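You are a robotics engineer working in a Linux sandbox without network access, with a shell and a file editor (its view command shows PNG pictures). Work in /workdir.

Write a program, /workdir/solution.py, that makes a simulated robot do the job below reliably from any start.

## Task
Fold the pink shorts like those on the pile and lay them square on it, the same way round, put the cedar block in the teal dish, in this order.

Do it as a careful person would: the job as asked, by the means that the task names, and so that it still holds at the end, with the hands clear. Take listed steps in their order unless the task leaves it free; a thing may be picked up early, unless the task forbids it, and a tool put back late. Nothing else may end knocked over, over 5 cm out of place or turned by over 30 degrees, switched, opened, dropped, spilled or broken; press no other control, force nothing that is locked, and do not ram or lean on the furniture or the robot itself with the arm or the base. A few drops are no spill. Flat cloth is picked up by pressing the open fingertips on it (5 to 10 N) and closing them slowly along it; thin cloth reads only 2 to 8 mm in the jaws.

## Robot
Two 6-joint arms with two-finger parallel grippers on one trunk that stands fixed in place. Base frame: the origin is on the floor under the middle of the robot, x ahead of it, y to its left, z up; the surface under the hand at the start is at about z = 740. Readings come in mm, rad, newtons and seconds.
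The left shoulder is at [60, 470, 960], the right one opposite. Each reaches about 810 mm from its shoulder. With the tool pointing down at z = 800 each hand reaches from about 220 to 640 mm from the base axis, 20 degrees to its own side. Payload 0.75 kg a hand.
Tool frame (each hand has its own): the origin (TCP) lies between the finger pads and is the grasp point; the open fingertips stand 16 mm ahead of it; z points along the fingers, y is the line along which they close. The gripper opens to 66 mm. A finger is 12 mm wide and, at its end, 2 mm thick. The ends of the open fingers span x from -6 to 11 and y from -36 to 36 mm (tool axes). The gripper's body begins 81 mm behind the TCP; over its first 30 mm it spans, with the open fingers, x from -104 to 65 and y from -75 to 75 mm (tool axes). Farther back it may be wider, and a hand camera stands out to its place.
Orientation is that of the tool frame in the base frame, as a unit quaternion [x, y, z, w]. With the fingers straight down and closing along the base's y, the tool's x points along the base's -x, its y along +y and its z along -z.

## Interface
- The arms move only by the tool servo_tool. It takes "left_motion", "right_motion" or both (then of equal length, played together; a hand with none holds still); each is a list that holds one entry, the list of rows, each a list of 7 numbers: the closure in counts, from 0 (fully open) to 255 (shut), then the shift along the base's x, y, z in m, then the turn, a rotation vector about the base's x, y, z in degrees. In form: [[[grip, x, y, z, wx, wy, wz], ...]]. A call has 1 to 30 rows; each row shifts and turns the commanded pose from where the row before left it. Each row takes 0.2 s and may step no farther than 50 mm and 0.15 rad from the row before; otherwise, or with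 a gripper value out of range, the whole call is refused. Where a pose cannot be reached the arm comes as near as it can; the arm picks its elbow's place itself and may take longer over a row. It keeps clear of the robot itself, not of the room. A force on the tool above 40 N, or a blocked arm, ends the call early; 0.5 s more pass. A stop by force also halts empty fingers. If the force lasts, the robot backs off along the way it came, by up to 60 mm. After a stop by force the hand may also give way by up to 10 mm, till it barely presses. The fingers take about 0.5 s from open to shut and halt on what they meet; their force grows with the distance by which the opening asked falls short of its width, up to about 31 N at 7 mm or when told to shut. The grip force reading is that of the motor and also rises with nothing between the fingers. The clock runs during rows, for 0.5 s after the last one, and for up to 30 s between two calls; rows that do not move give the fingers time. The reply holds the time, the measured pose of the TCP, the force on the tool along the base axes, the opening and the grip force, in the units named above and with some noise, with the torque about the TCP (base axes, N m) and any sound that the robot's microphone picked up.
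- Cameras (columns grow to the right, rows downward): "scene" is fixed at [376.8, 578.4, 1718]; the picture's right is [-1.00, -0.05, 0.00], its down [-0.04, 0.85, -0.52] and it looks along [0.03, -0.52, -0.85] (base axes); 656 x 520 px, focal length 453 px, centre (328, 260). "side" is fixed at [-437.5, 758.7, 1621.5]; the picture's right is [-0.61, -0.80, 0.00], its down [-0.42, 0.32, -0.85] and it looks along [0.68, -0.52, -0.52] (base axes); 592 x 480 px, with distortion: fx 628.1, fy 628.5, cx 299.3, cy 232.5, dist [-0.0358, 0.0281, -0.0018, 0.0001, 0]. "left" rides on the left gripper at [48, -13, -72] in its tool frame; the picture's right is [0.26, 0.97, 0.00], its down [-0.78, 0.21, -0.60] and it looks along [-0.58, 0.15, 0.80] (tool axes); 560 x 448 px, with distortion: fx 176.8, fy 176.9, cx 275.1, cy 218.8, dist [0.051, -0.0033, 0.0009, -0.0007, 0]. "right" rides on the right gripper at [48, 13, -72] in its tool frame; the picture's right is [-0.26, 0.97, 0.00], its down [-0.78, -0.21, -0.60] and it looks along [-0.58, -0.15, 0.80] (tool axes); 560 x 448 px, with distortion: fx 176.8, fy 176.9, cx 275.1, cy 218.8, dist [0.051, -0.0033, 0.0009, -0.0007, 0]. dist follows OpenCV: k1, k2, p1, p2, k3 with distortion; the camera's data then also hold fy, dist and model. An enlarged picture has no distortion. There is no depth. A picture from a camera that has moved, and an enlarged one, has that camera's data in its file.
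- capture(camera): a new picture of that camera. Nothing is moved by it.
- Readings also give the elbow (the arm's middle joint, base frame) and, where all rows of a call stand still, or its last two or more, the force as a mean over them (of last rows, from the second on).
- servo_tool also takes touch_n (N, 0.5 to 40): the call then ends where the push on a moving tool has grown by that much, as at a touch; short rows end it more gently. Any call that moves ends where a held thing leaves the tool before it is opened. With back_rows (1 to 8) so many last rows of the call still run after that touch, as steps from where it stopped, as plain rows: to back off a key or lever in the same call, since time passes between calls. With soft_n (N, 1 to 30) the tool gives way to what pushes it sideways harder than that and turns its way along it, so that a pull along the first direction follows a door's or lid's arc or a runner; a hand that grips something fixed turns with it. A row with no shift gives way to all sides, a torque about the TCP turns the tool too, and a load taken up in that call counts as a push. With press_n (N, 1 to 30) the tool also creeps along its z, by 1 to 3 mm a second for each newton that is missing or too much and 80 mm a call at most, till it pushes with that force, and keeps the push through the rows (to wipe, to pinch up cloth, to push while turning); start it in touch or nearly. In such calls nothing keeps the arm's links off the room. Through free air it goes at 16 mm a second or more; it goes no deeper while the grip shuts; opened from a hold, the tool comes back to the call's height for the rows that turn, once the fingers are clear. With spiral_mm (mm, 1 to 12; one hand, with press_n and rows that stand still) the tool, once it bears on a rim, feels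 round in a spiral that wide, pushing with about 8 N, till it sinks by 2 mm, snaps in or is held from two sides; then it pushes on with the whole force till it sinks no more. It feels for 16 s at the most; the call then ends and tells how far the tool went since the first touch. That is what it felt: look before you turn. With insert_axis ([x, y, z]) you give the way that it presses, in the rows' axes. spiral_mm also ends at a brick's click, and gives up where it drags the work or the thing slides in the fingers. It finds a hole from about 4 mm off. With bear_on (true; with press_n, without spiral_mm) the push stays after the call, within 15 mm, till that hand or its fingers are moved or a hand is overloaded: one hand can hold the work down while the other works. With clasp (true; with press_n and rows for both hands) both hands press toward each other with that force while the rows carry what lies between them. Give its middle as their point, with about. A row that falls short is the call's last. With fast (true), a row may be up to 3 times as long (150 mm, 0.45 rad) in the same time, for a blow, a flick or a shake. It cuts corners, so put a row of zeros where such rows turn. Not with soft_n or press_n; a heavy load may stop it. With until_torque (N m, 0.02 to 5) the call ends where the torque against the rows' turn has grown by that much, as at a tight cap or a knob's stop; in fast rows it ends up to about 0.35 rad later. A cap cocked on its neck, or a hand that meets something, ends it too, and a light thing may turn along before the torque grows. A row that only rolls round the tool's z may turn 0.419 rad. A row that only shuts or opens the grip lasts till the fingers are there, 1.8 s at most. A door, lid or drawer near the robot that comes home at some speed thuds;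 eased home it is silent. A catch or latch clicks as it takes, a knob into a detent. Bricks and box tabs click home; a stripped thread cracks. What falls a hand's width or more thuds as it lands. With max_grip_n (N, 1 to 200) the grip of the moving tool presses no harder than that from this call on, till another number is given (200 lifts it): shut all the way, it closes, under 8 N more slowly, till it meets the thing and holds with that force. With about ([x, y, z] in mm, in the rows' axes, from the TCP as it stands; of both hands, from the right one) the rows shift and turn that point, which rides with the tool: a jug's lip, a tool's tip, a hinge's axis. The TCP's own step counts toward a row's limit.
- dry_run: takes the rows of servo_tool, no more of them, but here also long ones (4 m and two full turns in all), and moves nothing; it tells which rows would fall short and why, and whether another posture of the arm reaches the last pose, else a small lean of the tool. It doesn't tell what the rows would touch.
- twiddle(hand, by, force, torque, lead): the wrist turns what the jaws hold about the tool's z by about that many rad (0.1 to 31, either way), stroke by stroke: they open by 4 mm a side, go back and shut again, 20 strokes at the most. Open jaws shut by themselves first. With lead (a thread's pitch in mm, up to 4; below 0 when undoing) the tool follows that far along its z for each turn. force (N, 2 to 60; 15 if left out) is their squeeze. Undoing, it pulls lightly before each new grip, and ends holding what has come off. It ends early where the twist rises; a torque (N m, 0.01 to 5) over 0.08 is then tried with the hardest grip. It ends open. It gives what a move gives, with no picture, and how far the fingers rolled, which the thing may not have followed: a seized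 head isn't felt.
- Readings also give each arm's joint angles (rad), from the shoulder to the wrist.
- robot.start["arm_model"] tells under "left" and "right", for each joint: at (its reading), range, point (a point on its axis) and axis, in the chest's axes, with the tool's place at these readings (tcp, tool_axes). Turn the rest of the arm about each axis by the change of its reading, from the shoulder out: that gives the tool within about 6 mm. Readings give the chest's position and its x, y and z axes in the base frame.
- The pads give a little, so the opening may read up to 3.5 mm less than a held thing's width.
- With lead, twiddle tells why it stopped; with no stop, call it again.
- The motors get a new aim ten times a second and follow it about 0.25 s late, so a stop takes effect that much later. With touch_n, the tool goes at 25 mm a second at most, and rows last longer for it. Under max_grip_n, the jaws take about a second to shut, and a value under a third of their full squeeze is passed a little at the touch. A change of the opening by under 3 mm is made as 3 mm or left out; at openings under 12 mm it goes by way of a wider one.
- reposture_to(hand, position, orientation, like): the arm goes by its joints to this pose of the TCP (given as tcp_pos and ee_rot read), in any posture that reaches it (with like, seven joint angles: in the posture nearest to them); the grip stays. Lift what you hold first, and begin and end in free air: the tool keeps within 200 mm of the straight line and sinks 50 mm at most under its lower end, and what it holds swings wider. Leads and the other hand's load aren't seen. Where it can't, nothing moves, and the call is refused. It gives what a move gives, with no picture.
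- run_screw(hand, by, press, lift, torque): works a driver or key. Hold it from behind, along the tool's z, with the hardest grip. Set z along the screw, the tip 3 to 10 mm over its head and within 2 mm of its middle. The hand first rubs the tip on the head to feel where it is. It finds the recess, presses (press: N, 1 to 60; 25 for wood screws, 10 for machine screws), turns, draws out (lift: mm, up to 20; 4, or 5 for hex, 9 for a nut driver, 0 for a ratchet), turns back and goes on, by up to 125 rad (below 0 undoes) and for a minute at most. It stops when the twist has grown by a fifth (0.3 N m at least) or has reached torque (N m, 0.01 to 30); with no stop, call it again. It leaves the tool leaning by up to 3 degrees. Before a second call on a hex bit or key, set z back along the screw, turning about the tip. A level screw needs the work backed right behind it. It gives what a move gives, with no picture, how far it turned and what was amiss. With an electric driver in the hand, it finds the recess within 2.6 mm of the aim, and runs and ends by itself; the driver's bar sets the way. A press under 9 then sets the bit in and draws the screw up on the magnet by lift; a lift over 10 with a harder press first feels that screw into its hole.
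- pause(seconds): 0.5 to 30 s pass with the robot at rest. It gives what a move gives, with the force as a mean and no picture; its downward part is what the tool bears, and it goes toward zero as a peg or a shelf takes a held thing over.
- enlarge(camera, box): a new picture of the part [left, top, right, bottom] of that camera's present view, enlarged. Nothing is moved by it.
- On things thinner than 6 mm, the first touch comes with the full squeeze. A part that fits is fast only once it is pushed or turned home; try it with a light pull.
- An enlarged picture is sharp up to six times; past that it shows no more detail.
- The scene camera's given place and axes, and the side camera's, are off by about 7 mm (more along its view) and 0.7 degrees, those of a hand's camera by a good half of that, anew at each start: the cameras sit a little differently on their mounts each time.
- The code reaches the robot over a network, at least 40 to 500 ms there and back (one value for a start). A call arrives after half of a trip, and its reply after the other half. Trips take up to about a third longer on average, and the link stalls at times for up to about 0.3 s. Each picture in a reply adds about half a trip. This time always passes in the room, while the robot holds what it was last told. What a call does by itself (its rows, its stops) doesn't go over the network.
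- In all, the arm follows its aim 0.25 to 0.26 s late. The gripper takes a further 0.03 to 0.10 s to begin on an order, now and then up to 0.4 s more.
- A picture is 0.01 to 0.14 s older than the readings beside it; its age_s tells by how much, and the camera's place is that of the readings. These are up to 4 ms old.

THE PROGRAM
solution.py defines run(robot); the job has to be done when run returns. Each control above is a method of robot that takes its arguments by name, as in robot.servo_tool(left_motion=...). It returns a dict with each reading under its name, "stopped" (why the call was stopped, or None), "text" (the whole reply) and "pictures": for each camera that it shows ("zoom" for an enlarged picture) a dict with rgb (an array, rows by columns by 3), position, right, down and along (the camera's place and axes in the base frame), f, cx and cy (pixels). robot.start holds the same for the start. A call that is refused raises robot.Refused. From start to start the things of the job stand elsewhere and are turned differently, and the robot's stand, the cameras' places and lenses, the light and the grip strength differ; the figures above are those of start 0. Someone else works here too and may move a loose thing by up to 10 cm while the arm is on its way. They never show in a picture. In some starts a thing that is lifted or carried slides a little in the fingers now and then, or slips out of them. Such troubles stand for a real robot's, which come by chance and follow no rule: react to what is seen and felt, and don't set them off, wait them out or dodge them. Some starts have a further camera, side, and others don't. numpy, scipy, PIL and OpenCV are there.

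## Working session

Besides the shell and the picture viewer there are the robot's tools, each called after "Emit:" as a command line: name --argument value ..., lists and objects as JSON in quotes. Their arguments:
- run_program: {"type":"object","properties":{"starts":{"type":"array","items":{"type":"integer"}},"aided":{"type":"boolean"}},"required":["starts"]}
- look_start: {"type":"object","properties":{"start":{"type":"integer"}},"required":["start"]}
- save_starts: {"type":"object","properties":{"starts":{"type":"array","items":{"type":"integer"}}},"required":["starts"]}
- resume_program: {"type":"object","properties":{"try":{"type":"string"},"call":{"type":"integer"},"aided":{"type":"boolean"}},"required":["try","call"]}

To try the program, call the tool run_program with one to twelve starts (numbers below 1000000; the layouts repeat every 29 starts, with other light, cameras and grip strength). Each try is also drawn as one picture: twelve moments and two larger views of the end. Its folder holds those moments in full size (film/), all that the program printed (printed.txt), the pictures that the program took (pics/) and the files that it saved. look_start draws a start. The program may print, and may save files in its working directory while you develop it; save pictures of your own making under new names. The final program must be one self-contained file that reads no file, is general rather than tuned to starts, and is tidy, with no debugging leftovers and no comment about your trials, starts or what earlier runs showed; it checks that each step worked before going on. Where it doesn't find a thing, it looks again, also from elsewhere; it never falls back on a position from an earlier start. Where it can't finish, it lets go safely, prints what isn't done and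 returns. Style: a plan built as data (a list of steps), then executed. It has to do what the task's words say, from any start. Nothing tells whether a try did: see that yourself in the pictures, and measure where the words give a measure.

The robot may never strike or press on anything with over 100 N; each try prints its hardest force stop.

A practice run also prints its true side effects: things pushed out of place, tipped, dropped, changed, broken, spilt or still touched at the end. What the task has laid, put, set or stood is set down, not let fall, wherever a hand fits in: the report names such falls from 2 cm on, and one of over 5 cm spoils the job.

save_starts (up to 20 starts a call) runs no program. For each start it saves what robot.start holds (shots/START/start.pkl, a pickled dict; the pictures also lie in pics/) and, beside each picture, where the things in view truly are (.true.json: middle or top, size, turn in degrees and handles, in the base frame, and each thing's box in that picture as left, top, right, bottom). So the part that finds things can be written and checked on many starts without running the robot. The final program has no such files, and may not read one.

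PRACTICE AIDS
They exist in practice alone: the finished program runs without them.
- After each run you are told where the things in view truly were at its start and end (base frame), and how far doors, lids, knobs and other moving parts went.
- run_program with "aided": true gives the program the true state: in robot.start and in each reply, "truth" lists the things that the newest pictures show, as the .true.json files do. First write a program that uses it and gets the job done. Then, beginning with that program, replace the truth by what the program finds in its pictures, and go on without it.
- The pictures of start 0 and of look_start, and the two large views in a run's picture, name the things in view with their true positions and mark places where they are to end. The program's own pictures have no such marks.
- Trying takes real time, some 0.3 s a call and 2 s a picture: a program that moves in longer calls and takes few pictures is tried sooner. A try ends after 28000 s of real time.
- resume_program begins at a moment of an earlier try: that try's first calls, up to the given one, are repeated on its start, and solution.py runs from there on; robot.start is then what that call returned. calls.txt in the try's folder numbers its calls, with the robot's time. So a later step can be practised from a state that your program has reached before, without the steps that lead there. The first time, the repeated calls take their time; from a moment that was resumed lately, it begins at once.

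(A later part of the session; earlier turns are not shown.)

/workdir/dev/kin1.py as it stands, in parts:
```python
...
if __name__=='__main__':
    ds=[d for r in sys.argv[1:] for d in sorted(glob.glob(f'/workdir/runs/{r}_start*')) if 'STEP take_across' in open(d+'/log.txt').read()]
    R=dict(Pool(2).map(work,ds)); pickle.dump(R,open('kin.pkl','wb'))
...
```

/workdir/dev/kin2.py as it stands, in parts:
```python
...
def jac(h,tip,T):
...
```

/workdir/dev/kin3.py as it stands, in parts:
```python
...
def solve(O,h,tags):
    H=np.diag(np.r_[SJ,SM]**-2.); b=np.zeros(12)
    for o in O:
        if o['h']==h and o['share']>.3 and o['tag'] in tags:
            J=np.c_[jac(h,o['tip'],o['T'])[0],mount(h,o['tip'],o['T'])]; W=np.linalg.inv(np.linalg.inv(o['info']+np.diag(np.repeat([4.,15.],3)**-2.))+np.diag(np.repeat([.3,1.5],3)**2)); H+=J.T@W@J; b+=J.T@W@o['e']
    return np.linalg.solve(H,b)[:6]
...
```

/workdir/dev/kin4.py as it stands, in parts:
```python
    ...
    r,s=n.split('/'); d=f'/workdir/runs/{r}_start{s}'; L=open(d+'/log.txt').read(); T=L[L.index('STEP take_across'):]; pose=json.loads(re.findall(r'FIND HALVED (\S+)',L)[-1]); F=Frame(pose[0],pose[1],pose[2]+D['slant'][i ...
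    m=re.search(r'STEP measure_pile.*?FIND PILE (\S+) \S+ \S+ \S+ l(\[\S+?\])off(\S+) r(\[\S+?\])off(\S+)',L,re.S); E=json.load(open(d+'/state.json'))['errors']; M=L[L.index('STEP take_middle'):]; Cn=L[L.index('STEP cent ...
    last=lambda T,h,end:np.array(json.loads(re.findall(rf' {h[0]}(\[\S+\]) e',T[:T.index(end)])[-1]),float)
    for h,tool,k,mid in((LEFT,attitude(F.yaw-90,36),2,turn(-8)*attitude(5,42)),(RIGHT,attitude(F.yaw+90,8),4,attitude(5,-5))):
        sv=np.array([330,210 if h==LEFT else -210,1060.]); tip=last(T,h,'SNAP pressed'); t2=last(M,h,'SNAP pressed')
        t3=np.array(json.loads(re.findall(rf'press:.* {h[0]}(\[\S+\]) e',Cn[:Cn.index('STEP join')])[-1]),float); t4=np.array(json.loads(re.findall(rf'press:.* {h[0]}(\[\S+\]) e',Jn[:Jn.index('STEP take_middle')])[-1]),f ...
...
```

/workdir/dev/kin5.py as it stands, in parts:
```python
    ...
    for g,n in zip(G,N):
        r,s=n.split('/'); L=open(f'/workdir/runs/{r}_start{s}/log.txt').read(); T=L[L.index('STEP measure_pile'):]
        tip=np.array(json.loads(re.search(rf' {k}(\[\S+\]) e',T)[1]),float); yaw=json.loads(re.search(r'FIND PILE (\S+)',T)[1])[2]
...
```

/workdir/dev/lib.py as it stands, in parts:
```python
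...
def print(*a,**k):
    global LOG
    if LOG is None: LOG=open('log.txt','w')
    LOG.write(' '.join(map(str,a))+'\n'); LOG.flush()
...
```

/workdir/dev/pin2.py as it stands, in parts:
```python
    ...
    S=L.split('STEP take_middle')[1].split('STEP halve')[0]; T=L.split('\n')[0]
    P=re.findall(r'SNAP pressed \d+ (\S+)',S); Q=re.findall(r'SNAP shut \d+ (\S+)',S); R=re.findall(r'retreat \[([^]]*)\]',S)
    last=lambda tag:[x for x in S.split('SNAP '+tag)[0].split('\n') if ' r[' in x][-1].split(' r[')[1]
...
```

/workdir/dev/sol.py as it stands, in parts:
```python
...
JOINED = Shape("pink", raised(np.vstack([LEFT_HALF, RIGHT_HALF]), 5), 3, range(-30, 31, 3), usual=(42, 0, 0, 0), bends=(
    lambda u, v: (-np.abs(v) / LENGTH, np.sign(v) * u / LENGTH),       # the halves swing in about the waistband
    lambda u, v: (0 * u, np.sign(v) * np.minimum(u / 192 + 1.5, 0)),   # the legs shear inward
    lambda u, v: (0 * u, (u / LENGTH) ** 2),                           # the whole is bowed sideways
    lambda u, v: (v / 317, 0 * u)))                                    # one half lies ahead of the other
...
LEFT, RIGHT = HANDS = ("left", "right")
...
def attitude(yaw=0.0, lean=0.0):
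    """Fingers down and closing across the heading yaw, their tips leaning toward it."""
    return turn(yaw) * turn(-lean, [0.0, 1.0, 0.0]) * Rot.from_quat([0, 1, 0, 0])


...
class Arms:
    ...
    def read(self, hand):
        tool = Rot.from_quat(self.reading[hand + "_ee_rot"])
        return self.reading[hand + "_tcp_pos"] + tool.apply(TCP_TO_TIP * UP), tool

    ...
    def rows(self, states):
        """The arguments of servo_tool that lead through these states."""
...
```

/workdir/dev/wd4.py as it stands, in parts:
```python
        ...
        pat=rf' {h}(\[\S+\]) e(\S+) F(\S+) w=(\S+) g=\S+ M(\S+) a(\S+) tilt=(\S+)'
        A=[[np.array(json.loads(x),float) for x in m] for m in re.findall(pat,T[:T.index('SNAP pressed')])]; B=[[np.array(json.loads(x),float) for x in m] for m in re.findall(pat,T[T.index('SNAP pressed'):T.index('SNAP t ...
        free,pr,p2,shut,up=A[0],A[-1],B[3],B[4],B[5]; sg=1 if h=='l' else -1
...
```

```bash
cd /workdir/dev; cat > pin3.py <<'E'
import glob,re,json,sys
from kin2 import *
def prior(h,nom):
    J=jac(h,np.array(nom,float)*[1,1 if h==LEFT else -1,1],attitude().as_matrix())[0][3:]; B=np.r_[-np.linalg.solve(J[:,:3],J[:,3:]),np.eye(3)]
    return B@B.T*2.3**2
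P=prior(RIGHT,(400,200,740)); Js=jac(RIGHT,np.array([330,-210,1060.]),attitude().as_matrix())[0]; rows=[]
for d in sorted(sum([glob.glob(f'/workdir/runs/{r}_start*') for r in sys.argv[1:]],[])):
    L=open(d+'/log.txt').read()
    if 'retreat' not in L: continue
    T=L[L.index('STEP take_middle'):]; T=T[:T.index('SNAP test')]; cal=np.array(json.loads(re.search(r'CAL.*right(\[\S+?\])',L)[1])); dl=P@Js.T@np.linalg.solve(Js@P@Js.T+np.diag(np.repeat([.6,5],3)**2),cal)
    used=cal+json.loads(re.search(r'FIND JOINED.* r(\[\S+?\])off',T)[1]); pat=r' r(\[\S+\]) e(\S+) F(\S+) w=(\S+) g=\S+ M(\S+) a(\S+) tilt=(\S+)'
    A=[[np.array(json.loads(x),float) for x in m] for m in re.findall(pat,T)]; k=len(re.findall(pat,T[:T.index('SNAP pressed')])); pr,sh=A[k-1],A[k]
    e=jac(RIGHT,pr[0],attitude(5,-5).as_matrix())[0]@dl; em=e+cal-Js@dl
    ret=re.search(r'retreat \[([^]]*)\]',T)[1]; sl=re.search(r'slit (\S+) (\S+)',T)
    rows.append((float(ret.split()[0]),f"{d.split('/')[-1]:14} ret {ret:8} slit {sl[1]:>5} {sl[2]:>5} tilt {pr[6]:5.1f} {sh[6]:5.1f} model-used rx {e[0]-used[0]:5.1f} {em[0]-used[0]:5.1f} y {e[4]-used[4]:5.1f} {em[4]-used[4]:5.1f} pos {pr[0]} e {pr[1]} dy {sh[0][1]-pr[0][1]:3.0f} F {pr[2]} {sh[2]} Mx {pr[4][0]:5.2f} {sh[4][0]:5.2f} w {sh[3]}"))
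for r in sorted(rows): print(r[1])
E
python3 pin3.py 036 037 038 039
```

```text
039_start6     ret -1 69    slit  45.9   2.0 tilt   0.7   1.2 model-used rx  -1.0  -0.8 y   0.1  -0.3 pos [305.  56. 740.] e [ 5. -2. 13.] dy   2 F [ -7. -14.  16.] [ -4. -11.  14.] Mx -0.22  0.24 w 6.5
036_start89    ret  6 68    slit  59.1 -34.0 tilt  -0.9  -0.5 model-used rx   1.3   0.9 y  -0.4   0.3 pos [237.  33. 748.] e [ 2.  0. 16.] dy   4 F [ -6. -15.  21.] [-5. -9. 18.] Mx  0.00  0.09 w 4.1
036_start49    ret 18 78    slit  52.1 -12.0 tilt   0.7   1.6 model-used rx  -0.5  -0.2 y   2.4   0.2 pos [258.  45. 736.] e [ 1. -2. 12.] dy   4 F [ -5. -13.  16.] [ 5. 11. 15.] Mx -0.19 -0.25 w 3.9
039_start203   ret 40 52    slit  61.0   4.0 tilt   2.4   3.4 model-used rx   0.3  -0.0 y  -3.5  -2.4 pos [247.  69. 749.] e [ 3.  0. 18.] dy   3 F [ -6. -15.  23.] [ -4. -11.  18.] Mx -1.13  0.08 w 3.4
038_start2     ret 45 52    slit  66.9   9.0 tilt   1.5   2.8 model-used rx   0.5   0.3 y   3.1   0.4 pos [248.  36. 748.] e [ 2. -2. 17.] dy   6 F [ -7. -15.  22.] [ 4.  6. 17.] Mx -1.07 -0.33 w 3.5
036_start16    ret 50 70    slit  65.2   5.0 tilt   0.1   0.9 model-used rx   0.2   0.1 y   4.2  -0.4 pos [251.  47. 741.] e [ 4. -2. 13.] dy   4 F [ -7. -18.  17.] [ 6. 11. 15.] Mx -0.15 -0.36 w 6.0
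038_start87    ret 51 66    slit  51.7   6.0 tilt   2.3   3.6 model-used rx   0.4  -0.1 y  -6.8  -3.5 pos [241.  70. 748.] e [ 4.  0. 17.] dy   5 F [ -6. -14.  21.] [ 5. 10. 15.] Mx -1.12 -0.38 w 6.6
037_start131   ret 53 63    slit  57.1  -1.0 tilt   0.1   0.9 model-used rx  -0.2  -0.2 y   4.1   0.0 pos [298.  27. 739.] e [ 2. -1. 13.] dy   4 F [ -6. -12.  17.] [-4. -7. 13.] Mx -0.02  0.25 w 9.0
038_start12    ret 53 71    slit  49.3   3.0 tilt   1.7   2.7 model-used rx  -0.6  -0.6 y  -1.5  -0.4 pos [265.  33. 748.] e [ 3. -1. 17.] dy   3 F [-2. -6. 22.] [ -7. -14.  18.] Mx -1.13  0.16 w 3.9
036_start21    ret 54 58    slit  80.7 -20.0 tilt   0.4   1.2 model-used rx   0.4   0.2 y   2.4   1.0 pos [251.  52. 746.] e [ 3. -1. 14.] dy   4 F [ -6. -13.  18.] [ 5. 10. 13.] Mx  0.11 -0.24 w 7.3
037_start142   ret 55 78    slit  50.6   1.0 tilt   1.5   2.0 model-used rx   0.5   0.3 y   1.6   0.3 pos [308.  27. 746.] e [ 5. -2. 16.] dy   1 F [ -5. -11.  19.] [-4. -9. 14.] Mx -1.00 -0.10 w 5.2
036_start114   ret 56 44    slit  64.9   5.0 tilt   0.1   0.7 model-used rx  -0.3  -0.1 y  -5.6  -3.2 pos [245.  41. 746.] e [ 2.  0. 14.] dy   5 F [ -6. -14.  18.] [ 7. 11. 16.] Mx  0.20 -0.17 w 3.4
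036_start83    ret 56 62    slit  64.6   2.0 tilt   0.1   0.5 model-used rx  -1.1  -0.7 y   4.8  -2.5 pos [247.  35. 737.] e [ 1.  1. 12.] dy   4 F [ -6. -14.  15.] [ -6. -12.  11.] Mx  0.13  0.37 w 3.4
036_start93    ret 56 52    slit  69.4   9.0 tilt  -1.4  -0.9 model-used rx  -1.1  -0.9 y   2.0  -0.9 pos [294.  50. 741.] e [ 2. -1. 11.] dy   3 F [ -5. -13.  14.] [ 6. 15. 13.] Mx  0.15 -0.18 w 3.4
038_start161   ret 57 75    slit  70.6   3.0 tilt   1.6   2.4 model-used rx  -0.2   0.0 y   5.0  -0.8 pos [252.  46. 741.] e [ 2. -2. 13.] dy   2 F [ -6. -14.  16.] [ 5.  6. 13.] Mx -0.57 -0.33 w 4.3
036_start10    ret 58 68    slit  52.1   3.0 tilt   0.8   1.4 model-used rx   0.3   0.1 y  -4.4  -1.6 pos [289.  25. 743.] e [ 3. -2. 13.] dy   4 F [ -6. -12.  16.] [-2. -6. 12.] Mx -0.63 -0.01 w 4.2
037_start145   ret 59 69    slit  47.5   3.0 tilt   2.5   3.6 model-used rx   0.7   0.4 y  -5.9  -1.9 pos [242.  74. 749.] e [ 2.  1. 17.] dy   4 F [-3. -8. 23.] [ 0. -1. 18.] Mx -1.27 -0.03 w 4.0
036_start3     ret 60 56    slit  50.6   3.0 tilt   2.8   3.4 model-used rx  -0.6  -0.6 y  -4.2  -3.4 pos [245.  68. 743.] e [ 3.  1. 12.] dy   3 F [ -4. -10.  15.] [-4. -9. 12.] Mx -0.78  0.17 w 3.5
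036_start80    ret 60 70    slit  52.9   5.0 tilt   1.3   2.2 model-used rx  -0.7  -0.4 y   4.6  -1.0 pos [242.  72. 740.] e [-3. -3. 13.] dy   3 F [ -5. -17.  18.] [ 0. -2. 14.] Mx -0.83  0.09 w 4.3
037_start63    ret 61 80    slit  55.9   3.0 tilt   1.0   1.5 model-used rx  -0.7  -0.5 y   0.1  -1.9 pos [253.  67. 740.] e [ 5.  0. 13.] dy   2 F [-2. -7. 15.] [ -5. -12.  14.] Mx -0.42  0.27 w 4.2
039_start229   ret 61 79    slit  51.9   3.0 tilt   1.6   2.8 model-used rx  -0.2  -0.2 y   1.4  -0.5 pos [304.  30. 745.] e [ 3. -1. 15.] dy   6 F [ -5. -10.  19.] [ 3.  2. 14.] Mx -0.87 -0.20 w 4.3
036_start40    ret 62 76    slit  64.5 -12.0 tilt   1.1   2.2 model-used rx  -0.5  -0.6 y   0.8  -1.2 pos [250.  48. 740.] e [ 1. -1. 13.] dy   3 F [-2. -7. 18.] [-1.  0. 14.] Mx -0.88 -0.24 w 4.1
037_start74    ret 63 82    slit  67.3   3.0 tilt   0.2   1.0 model-used rx  -0.4  -0.4 y   5.6  -0.5 pos [262.  45. 741.] e [ 1. -1. 13.] dy   3 F [ -6. -16.  18.] [ 2.  0. 15.] Mx -0.41 -0.31 w 3.8
039_start216   ret 63 74    slit  51.0   3.0 tilt   1.0   1.8 model-used rx  -1.0  -0.5 y   1.6  -1.0 pos [262.  40. 741.] e [ 3. -2. 13.] dy   5 F [ -6. -14.  19.] [-4. -9. 14.] Mx -0.52  0.35 w 4.2
039_start9     ret 63 77    slit  54.1   3.0 tilt   0.8   2.0 model-used rx  -0.1  -0.2 y   5.4  -0.3 pos [259.  28. 740.] e [ 1. -4. 13.] dy   4 F [ -7. -14.  20.] [-1. -4. 14.] Mx -1.03 -0.15 w 4.0
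038_start55    ret 64 56    slit  56.2  -1.0 tilt   1.7   2.5 model-used rx   0.6   0.5 y   2.4   1.1 pos [302.  28. 746.] e [ 4.  1. 16.] dy   5 F [-4. -7. 19.] [-1. -2. 14.] Mx -0.94 -0.01 w 5.0
039_start200   ret 65 68    slit  59.8  -1.0 tilt   2.0   2.4 model-used rx   0.8   0.6 y  -0.7   2.3 pos [297.  22. 746.] e [ 1. -1. 16.] dy   2 F [ -5. -11.  20.] [ -4. -10.  16.] Mx -0.98  0.12 w 4.1
039_start55    ret 65 61    slit  55.4  -1.0 tilt   1.8   2.7 model-used rx   0.5   0.3 y   3.2   1.2 pos [304.  30. 746.] e [ 4.  2. 16.] dy   4 F [-2. -2. 19.] [-1. -3. 13.] Mx -1.00 -0.18 w 3.6
039_start223   ret 67 83    slit  66.2   3.0 tilt   0.8   1.8 model-used rx  -0.7  -0.4 y   4.3  -0.9 pos [265.  44. 737.] e [ 2. -3. 13.] dy   4 F [ -6. -14.  16.] [-1. -2. 12.] Mx -0.57  0.14 w 4.3
036_start34    ret 68 64    slit  49.2  -2.0 tilt   2.0   3.1 model-used rx  -0.6  -0.4 y   0.8  -2.5 pos [245.  65. 741.] e [ 4. -2. 13.] dy   5 F [ -6. -14.  18.] [ -4. -11.  13.] Mx -0.85  0.28 w 4.2
037_start106   ret 68 46    slit  48.1  -3.0 tilt   1.6   2.9 model-used rx   0.6   0.7 y   3.4   1.9 pos [297.  13. 746.] e [ 2.  1. 16.] dy   4 F [ -6. -11.  22.] [ 2.  3. 16.] Mx -1.08 -0.26 w 4.9
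038_start6     ret 68 71    slit  49.2   5.0 tilt   0.6   1.2 model-used rx  -1.0  -0.8 y  -0.8  -1.1 pos [309.  57. 740.] e [ 4. -2. 13.] dy   3 F [ -6. -12.  16.] [ -4. -11.  14.] Mx -0.26  0.24 w 7.0
038_start129   ret 70 70    slit  71.0   1.0 tilt   0.5   1.7 model-used rx  -0.4  -0.2 y  -3.2  -2.1 pos [252.  41. 741.] e [ 2. -3. 13.] dy   4 F [ -5. -14.  17.] [ 4.  6. 14.] Mx -0.64 -0.18 w 3.9
039_start129   ret 70 74    slit  58.4   1.0 tilt   0.6   1.9 model-used rx  -0.5  -0.3 y  -2.8  -2.0 pos [254.  39. 741.] e [ 3. -4. 13.] dy   5 F [ -5. -14.  18.] [ 0.  0. 14.] Mx -0.69 -0.05 w 3.9
038_start9     ret 72 79    slit  52.7   3.0 tilt   1.4   2.0 model-used rx  -0.2  -0.3 y   6.1   0.3 pos [256.  25. 740.] e [ 3. -2. 13.] dy   3 F [ 0. -4. 16.] [ 0. -5. 13.] Mx -1.01 -0.06 w 4.2
037_start136   ret 79 81    slit  56.5   2.0 tilt   1.0   1.8 model-used rx  -0.6  -0.3 y   6.1  -0.5 pos [253.  39. 736.] e [ 3. -1. 12.] dy   4 F [ -4. -13.  16.] [-2. -6. 12.] Mx -0.33  0.11 w 6.1
038_start165   ret 88 71    slit  58.6   0.0 tilt   1.1   1.9 model-used rx  -1.2  -0.8 y   3.7  -0.4 pos [259.  48. 736.] e [ 0.  0. 12.] dy   4 F [-1. -4. 17.] [ 4. 11. 14.] Mx -0.36 -0.27 w 6.5
038_start44    ret 98 80    slit  66.9 -19.0 tilt   0.4   0.6 model-used rx  -0.3  -0.3 y  10.5   0.7 pos [284.  28. 738.] e [ 3. -1. 13.] dy   2 F [ -6. -12.  17.] [ 0.  0. 15.] Mx -0.26 -0.27 w 4.0
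039_start218   ret 100  73  slit  62.7 -12.0 tilt   1.3   2.3 model-used rx   0.4   0.4 y   8.0   0.6 pos [278.  21. 739.] e [ 2. -2. 13.] dy   3 F [ -5. -12.  19.] [ 3.  2. 13.] Mx -0.94 -0.21 w 5.5
037_start58    ret 107  72  slit  56.9 -20.0 tilt   0.8   1.5 model-used rx   0.1  -0.1 y  -2.8  -2.7 pos [243.  64. 747.] e [ 4. -2. 16.] dy   4 F [ -2. -12.  18.] [-1. -3. 14.] Mx -0.82 -0.30 w 3.9
038_start92    ret 107  72  slit  57.9 -22.0 tilt   1.0   1.7 model-used rx  -0.8  -0.7 y  -0.2  -2.2 pos [244.  65. 740.] e [ 4. -1. 13.] dy   4 F [-3. -9. 17.] [-2. -5. 14.] Mx -0.55 -0.17 w 4.2
038_start14    ret 109  78  slit  62.5 -23.0 tilt   0.3   0.8 model-used rx  -0.3  -0.4 y   1.0  -1.0 pos [252.  32. 741.] e [ 0. -1. 13.] dy   3 F [ -5. -14.  17.] [-3. -8. 15.] Mx -0.44 -0.15 w 3.8
037_start132   ret 112  75  slit  74.2 -23.0 tilt   1.2   2.8 model-used rx  -0.2  -0.3 y   2.4  -0.7 pos [239.  39. 741.] e [ 0. -4. 13.] dy   7 F [ -6. -16.  19.] [-3. -5. 12.] Mx -0.93  0.28 w 4.1
039_start14    ret 112  79  slit  69.5 -25.0 tilt   0.4   0.8 model-used rx  -0.4  -0.5 y   0.7  -1.2 pos [252.  30. 741.] e [ 1. -1. 13.] dy   3 F [ -5. -11.  19.] [ 5. 10. 15.] Mx -0.51 -0.28 w 4.1
037_start78    ret 113  70  slit  74.1 -24.0 tilt   0.9   1.7 model-used rx  -0.7  -0.5 y   3.8   0.8 pos [252.  50. 736.] e [ 3.  0. 12.] dy   3 F [ -6. -14.  17.] [ 2.  3. 14.] Mx -0.40 -0.35 w 3.7
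037_start108   ret 122  71  slit  69.7 -32.0 tilt   0.4   1.4 model-used rx   1.3   0.9 y  -1.1  -0.3 pos [230.  48. 746.] e [ 2. -2. 14.] dy   4 F [-1. -5. 19.] [ 4.  7. 15.] Mx -0.82 -0.31 w 4.4
037_start100   ret 135  68  slit  40.3 -34.0 tilt   0.7   1.9 model-used rx  -0.4  -0.0 y  -0.9  -0.7 pos [246.  41. 741.] e [ 4. -2. 13.] dy   4 F [ -5. -12.  19.] [-2. -7. 13.] Mx -0.67  0.24 w 4.1
039_start44    ret 185  27  slit   2.0 999.0 tilt   3.0   3.7 model-used rx  -0.3  -0.3 y   6.4  -3.2 pos [278.  81. 740.] e [ 1. -2. 13.] dy   2 F [ -6. -14.  18.] [ 3. 10. 14.] Mx -0.92 -0.39 w 3.2
```

```bash
cd /workdir/dev; head -c 1800 refit.py; echo; echo ------; head -c 1500 geo.py; echo -----; head -c 1500 kin1.py; nproc; ls ../runs/039_start14 ../runs/039_start14/pics | head -40; head -30 ../runs/039_start14/calls.txt | cut -c1-100
```

```text
"""refit.py: redo calibration and all finds of runs with the present code; stores to refit.pkl"""
import sys,glob,json,re,numpy as np,pickle
sys.path.insert(0,'/workdir/dev')
import sol; from sol import *; from geo import load
from multiprocessing import Pool
def allfinds(d):
    L=open(d+'/log.txt').read().split('\n'); st=json.load(open(d+'/state.json'))
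    caps=[int(l.split()[0]) for l in open(d+'/calls.txt') if 'capture' in l or 'enlarge' in l]; al=[f for f in sorted(glob.glob(f'{d}/pics/*.png')) if '/000_' not in f]; files=dict(zip(caps,al))
    out=[]; n=0; step=''
    for l in L:
        if l[:1].isdigit(): n=int(l.split()[0])
        elif l.startswith('STEP'): step=l.split()[1]
        elif l.startswith(' SNAP'): n=int(l.split()[2])
        elif l.startswith(' n: off'): n+=len([c for c in('scene','side') if c in st['errors']])
        elif l.startswith(' FIND'):
            hands=re.findall(r' ([lr])(\[[^]]*\])off',l); k=len(hands)+sum(c in st['errors'] for c in('scene','side'))
            if not out: n+=k+1
            F=[files[i] for i in range(n+1,n+k+1) if i in files]; n+=k
            w=l.split(); pose=np.array(json.loads(w[2])); tr=pose[:3]-json.loads(w[3][3:]) if w[3].startswith('err') else None
            out.append((step,w[1],pose,tr,F))
    return al[:2+len([c for c in('scene','side') if c in st['errors']])],out
def pic(f,errors):
    cam=f[:-4].split('_')[-1]; c=load(f); piv=np.array(c['position'])+100.2*np.array(c['along'])-12.7*np.array(c['down']) if cam in HANDS else None
    P=Picture(cam,c,errors.get(cam,np.zeros(6)),piv); P.rgb=c['rgb']; return P
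class A:
    skew={}; offset={}
def work(d):
    cal,F=allfinds(d); L=open(d+'/log.txt').read()
    E=Eyes.__new__(Eyes); E.arms=A(); E.errors={}; E.look=lambda h:[pic(f,{}) for f in cal]
    pose=E.c
------
import numpy as np, cv2, pickle, json, glob
def project(cam, P):
    P=np.asarray(P,float); d=P-np.asarray(cam['position'])
    x=d@np.asarray(cam['right']); y=d@np.asarray(cam['down']); z=d@np.asarray(cam['along'])
    z=np.where(z<1,np.nan,z)
    x=x/z; y=y/z
    if 'dist' in cam:
        k1,k2,p1,p2,k3=cam['dist']; r2=x*x+y*y
        r2=np.where(r2>5,np.nan,r2)
        g=1+k1*r2+k2*r2**2+k3*r2**3
        x,y=x*g+2*p1*x*y+p2*(r2+2*x*x), y*g+p1*(r2+2*y*y)+2*p2*x*y
    return np.stack([cam['f']*x+cam['cx'], cam.get('fy',cam['f'])*y+cam['cy']],-1)
def top(cam, z=742, x=(100,900), y=(-800,600), s=1.5):
    xs=np.arange(x[1],x[0],-s); ys=np.arange(y[1],y[0],-s)
    X,Y=np.meshgrid(xs,ys,indexing='ij')
    uv=np.nan_to_num(project(cam,np.stack([X,Y,np.full_like(X,z)],-1)),nan=-10).astype(np.float32)
    return cv2.remap(cam['rgb'],uv[...,0],uv[...,1],cv2.INTER_LINEAR)
def grid(im,x=(100,900), y=(-800,600), s=1.5, step=100):
    im=im.copy()
    for X in range(int(np.floor(x[0]/step))*step+step,x[1],step):
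        r=int((x[1]-X)/s); im[r]=im[r]*0.6+100; cv2.putText(im,str(X),(0,r),0,0.4,(255,255,0),1)
    for Y in range(int(np.floor(y[0]/step))*step+step,y[1],step):
        c=int((y[1]-Y)/s); im[:,c]=im[:,c]*0.6+100; cv2.putText(im,str(Y),(c,12),0,0.4,(255,255,0),1)
    return im
def load(path):
    c=json.load(open(path[:-4]+'.json')); c['rgb']=cv2.imread(path)[...,::-1].copy(); return c
def truth(i):
    th={}
    for f in glob.glob(f'/workdir/shots/{i}/pics/*.true.json'):
     -----
"""per-picture hand camera errors with the things at their true poses"""
import sys,glob,json,re,pickle,numpy as np
sys.path.insert(0,'/workdir/dev')
import sol; from sol import *; from geo import load; from refit import allfinds
from multiprocessing import Pool
def toolof(c,h):
    s=1 if h=='left' else -1; M=np.array([[.26*s,.97,0],[-.78,.21*s,-.6],[-.58,.15*s,.8]]).T; U,_,V=np.linalg.svd(M); M=U@V
    T=np.array([c['right'],c['down'],c['along']]).T@M.T; tcp=np.array(c['position'])-T@[48,-13*s,-72]; return tcp+T@[0,0,16],T
def fit(f,shape,pose,e0):
    h=f[:-4].split('_')[-1]; c=load(f); tip,T=toolof(c,h); P=Picture(h,c,e0,tip); sp=np.repeat([4.,15.],3); e=np.array(e0,float)
    for w in (30,18,10,7,5):
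        P.error=e; found,pix,out,scale=edge_hits(P,shape,pose,w); pts=shape.edges(pose,P.place)[0][found]
        def mis(g):
            m=((P.pixels(pts,g)-pix)*out).sum(1)/np.hypot(1,scale*w/5); return np.r_[(g-e0)/sp,.4*np.sign(m)*np.sqrt(np.log1p(m*m))]
        r=least_squares(mis,e,x_scale=sp,max_nfev=20); e=r.x
    def lin(g): return .4*((P.pixels(pts,g)-pix)*out).sum(1)/np.hypot(1,scale)
    m=lin(e); J=np.array([(lin(e+1e-3*d)-m)/1e-3 for d in np.eye(6)]).T/np.sqrt(1+(m/.4)**2)[:,None]
    return dict(h=h,tip=tip,T=T,e=e,info=J.T@J,e0=np.array(e0),share=found.mean(),f=f)
def work(d):
    L=open(d+'/log.txt').read(); st=json.load(open(d+'/state.json')); out=[]
    m=re.search(r'CAL (\S+) (\S+)',L); neck=np.array(json.loads(m[1]))[:2]-json.loads(m[2])
    al=sorted(gl2
../runs/039_start14:
calls.txt
film
film.png
log.txt
pics
printed.txt
solution.py
state.json

../runs/039_start14/pics:
000_left.json
000_left.png
000_right.json
000_right.png
000_scene.json
000_scene.png
000_side.json
000_side.png
002_left.json
002_left.png
003_right.json
003_right.png
004_scene.json
004_scene.png
006_left.json
006_left.png
007_scene.json
007_scene.png
016_left.json
016_left.png
017_right.json
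017_right.png
018_scene.json
018_scene.png
028_left.json
028_left.png
029_right.json
029_right.png
030_scene.json
1 3.1 s servo_tool
2 3.4 s capture
3 4.0 s capture
4 4.6 s capture
5 7.4 s servo_tool
6 7.7 s capture
7 8.2 s capture
8 11.2 s servo_tool
9 12.6 s servo_tool
10 14.0 s servo_tool
11 16.0 s servo_tool
12 17.2 s servo_tool
13 19.4 s servo_tool
14 19.7 s capture
15 20.3 s capture
16 20.9 s capture
17 24.1 s servo_tool
18 25.5 s servo_tool
19 26.9 s servo_tool
20 27.9 s servo_tool
21 29.5 s servo_tool
22 30.7 s servo_tool
23 33.1 s servo_tool
24 33.4 s capture
25 34.0 s capture
26 34.5 s capture
27 38.3 s servo_tool
28 39.7 s servo_tool
29 40.7 s servo_tool
30 41.0 s capture
```

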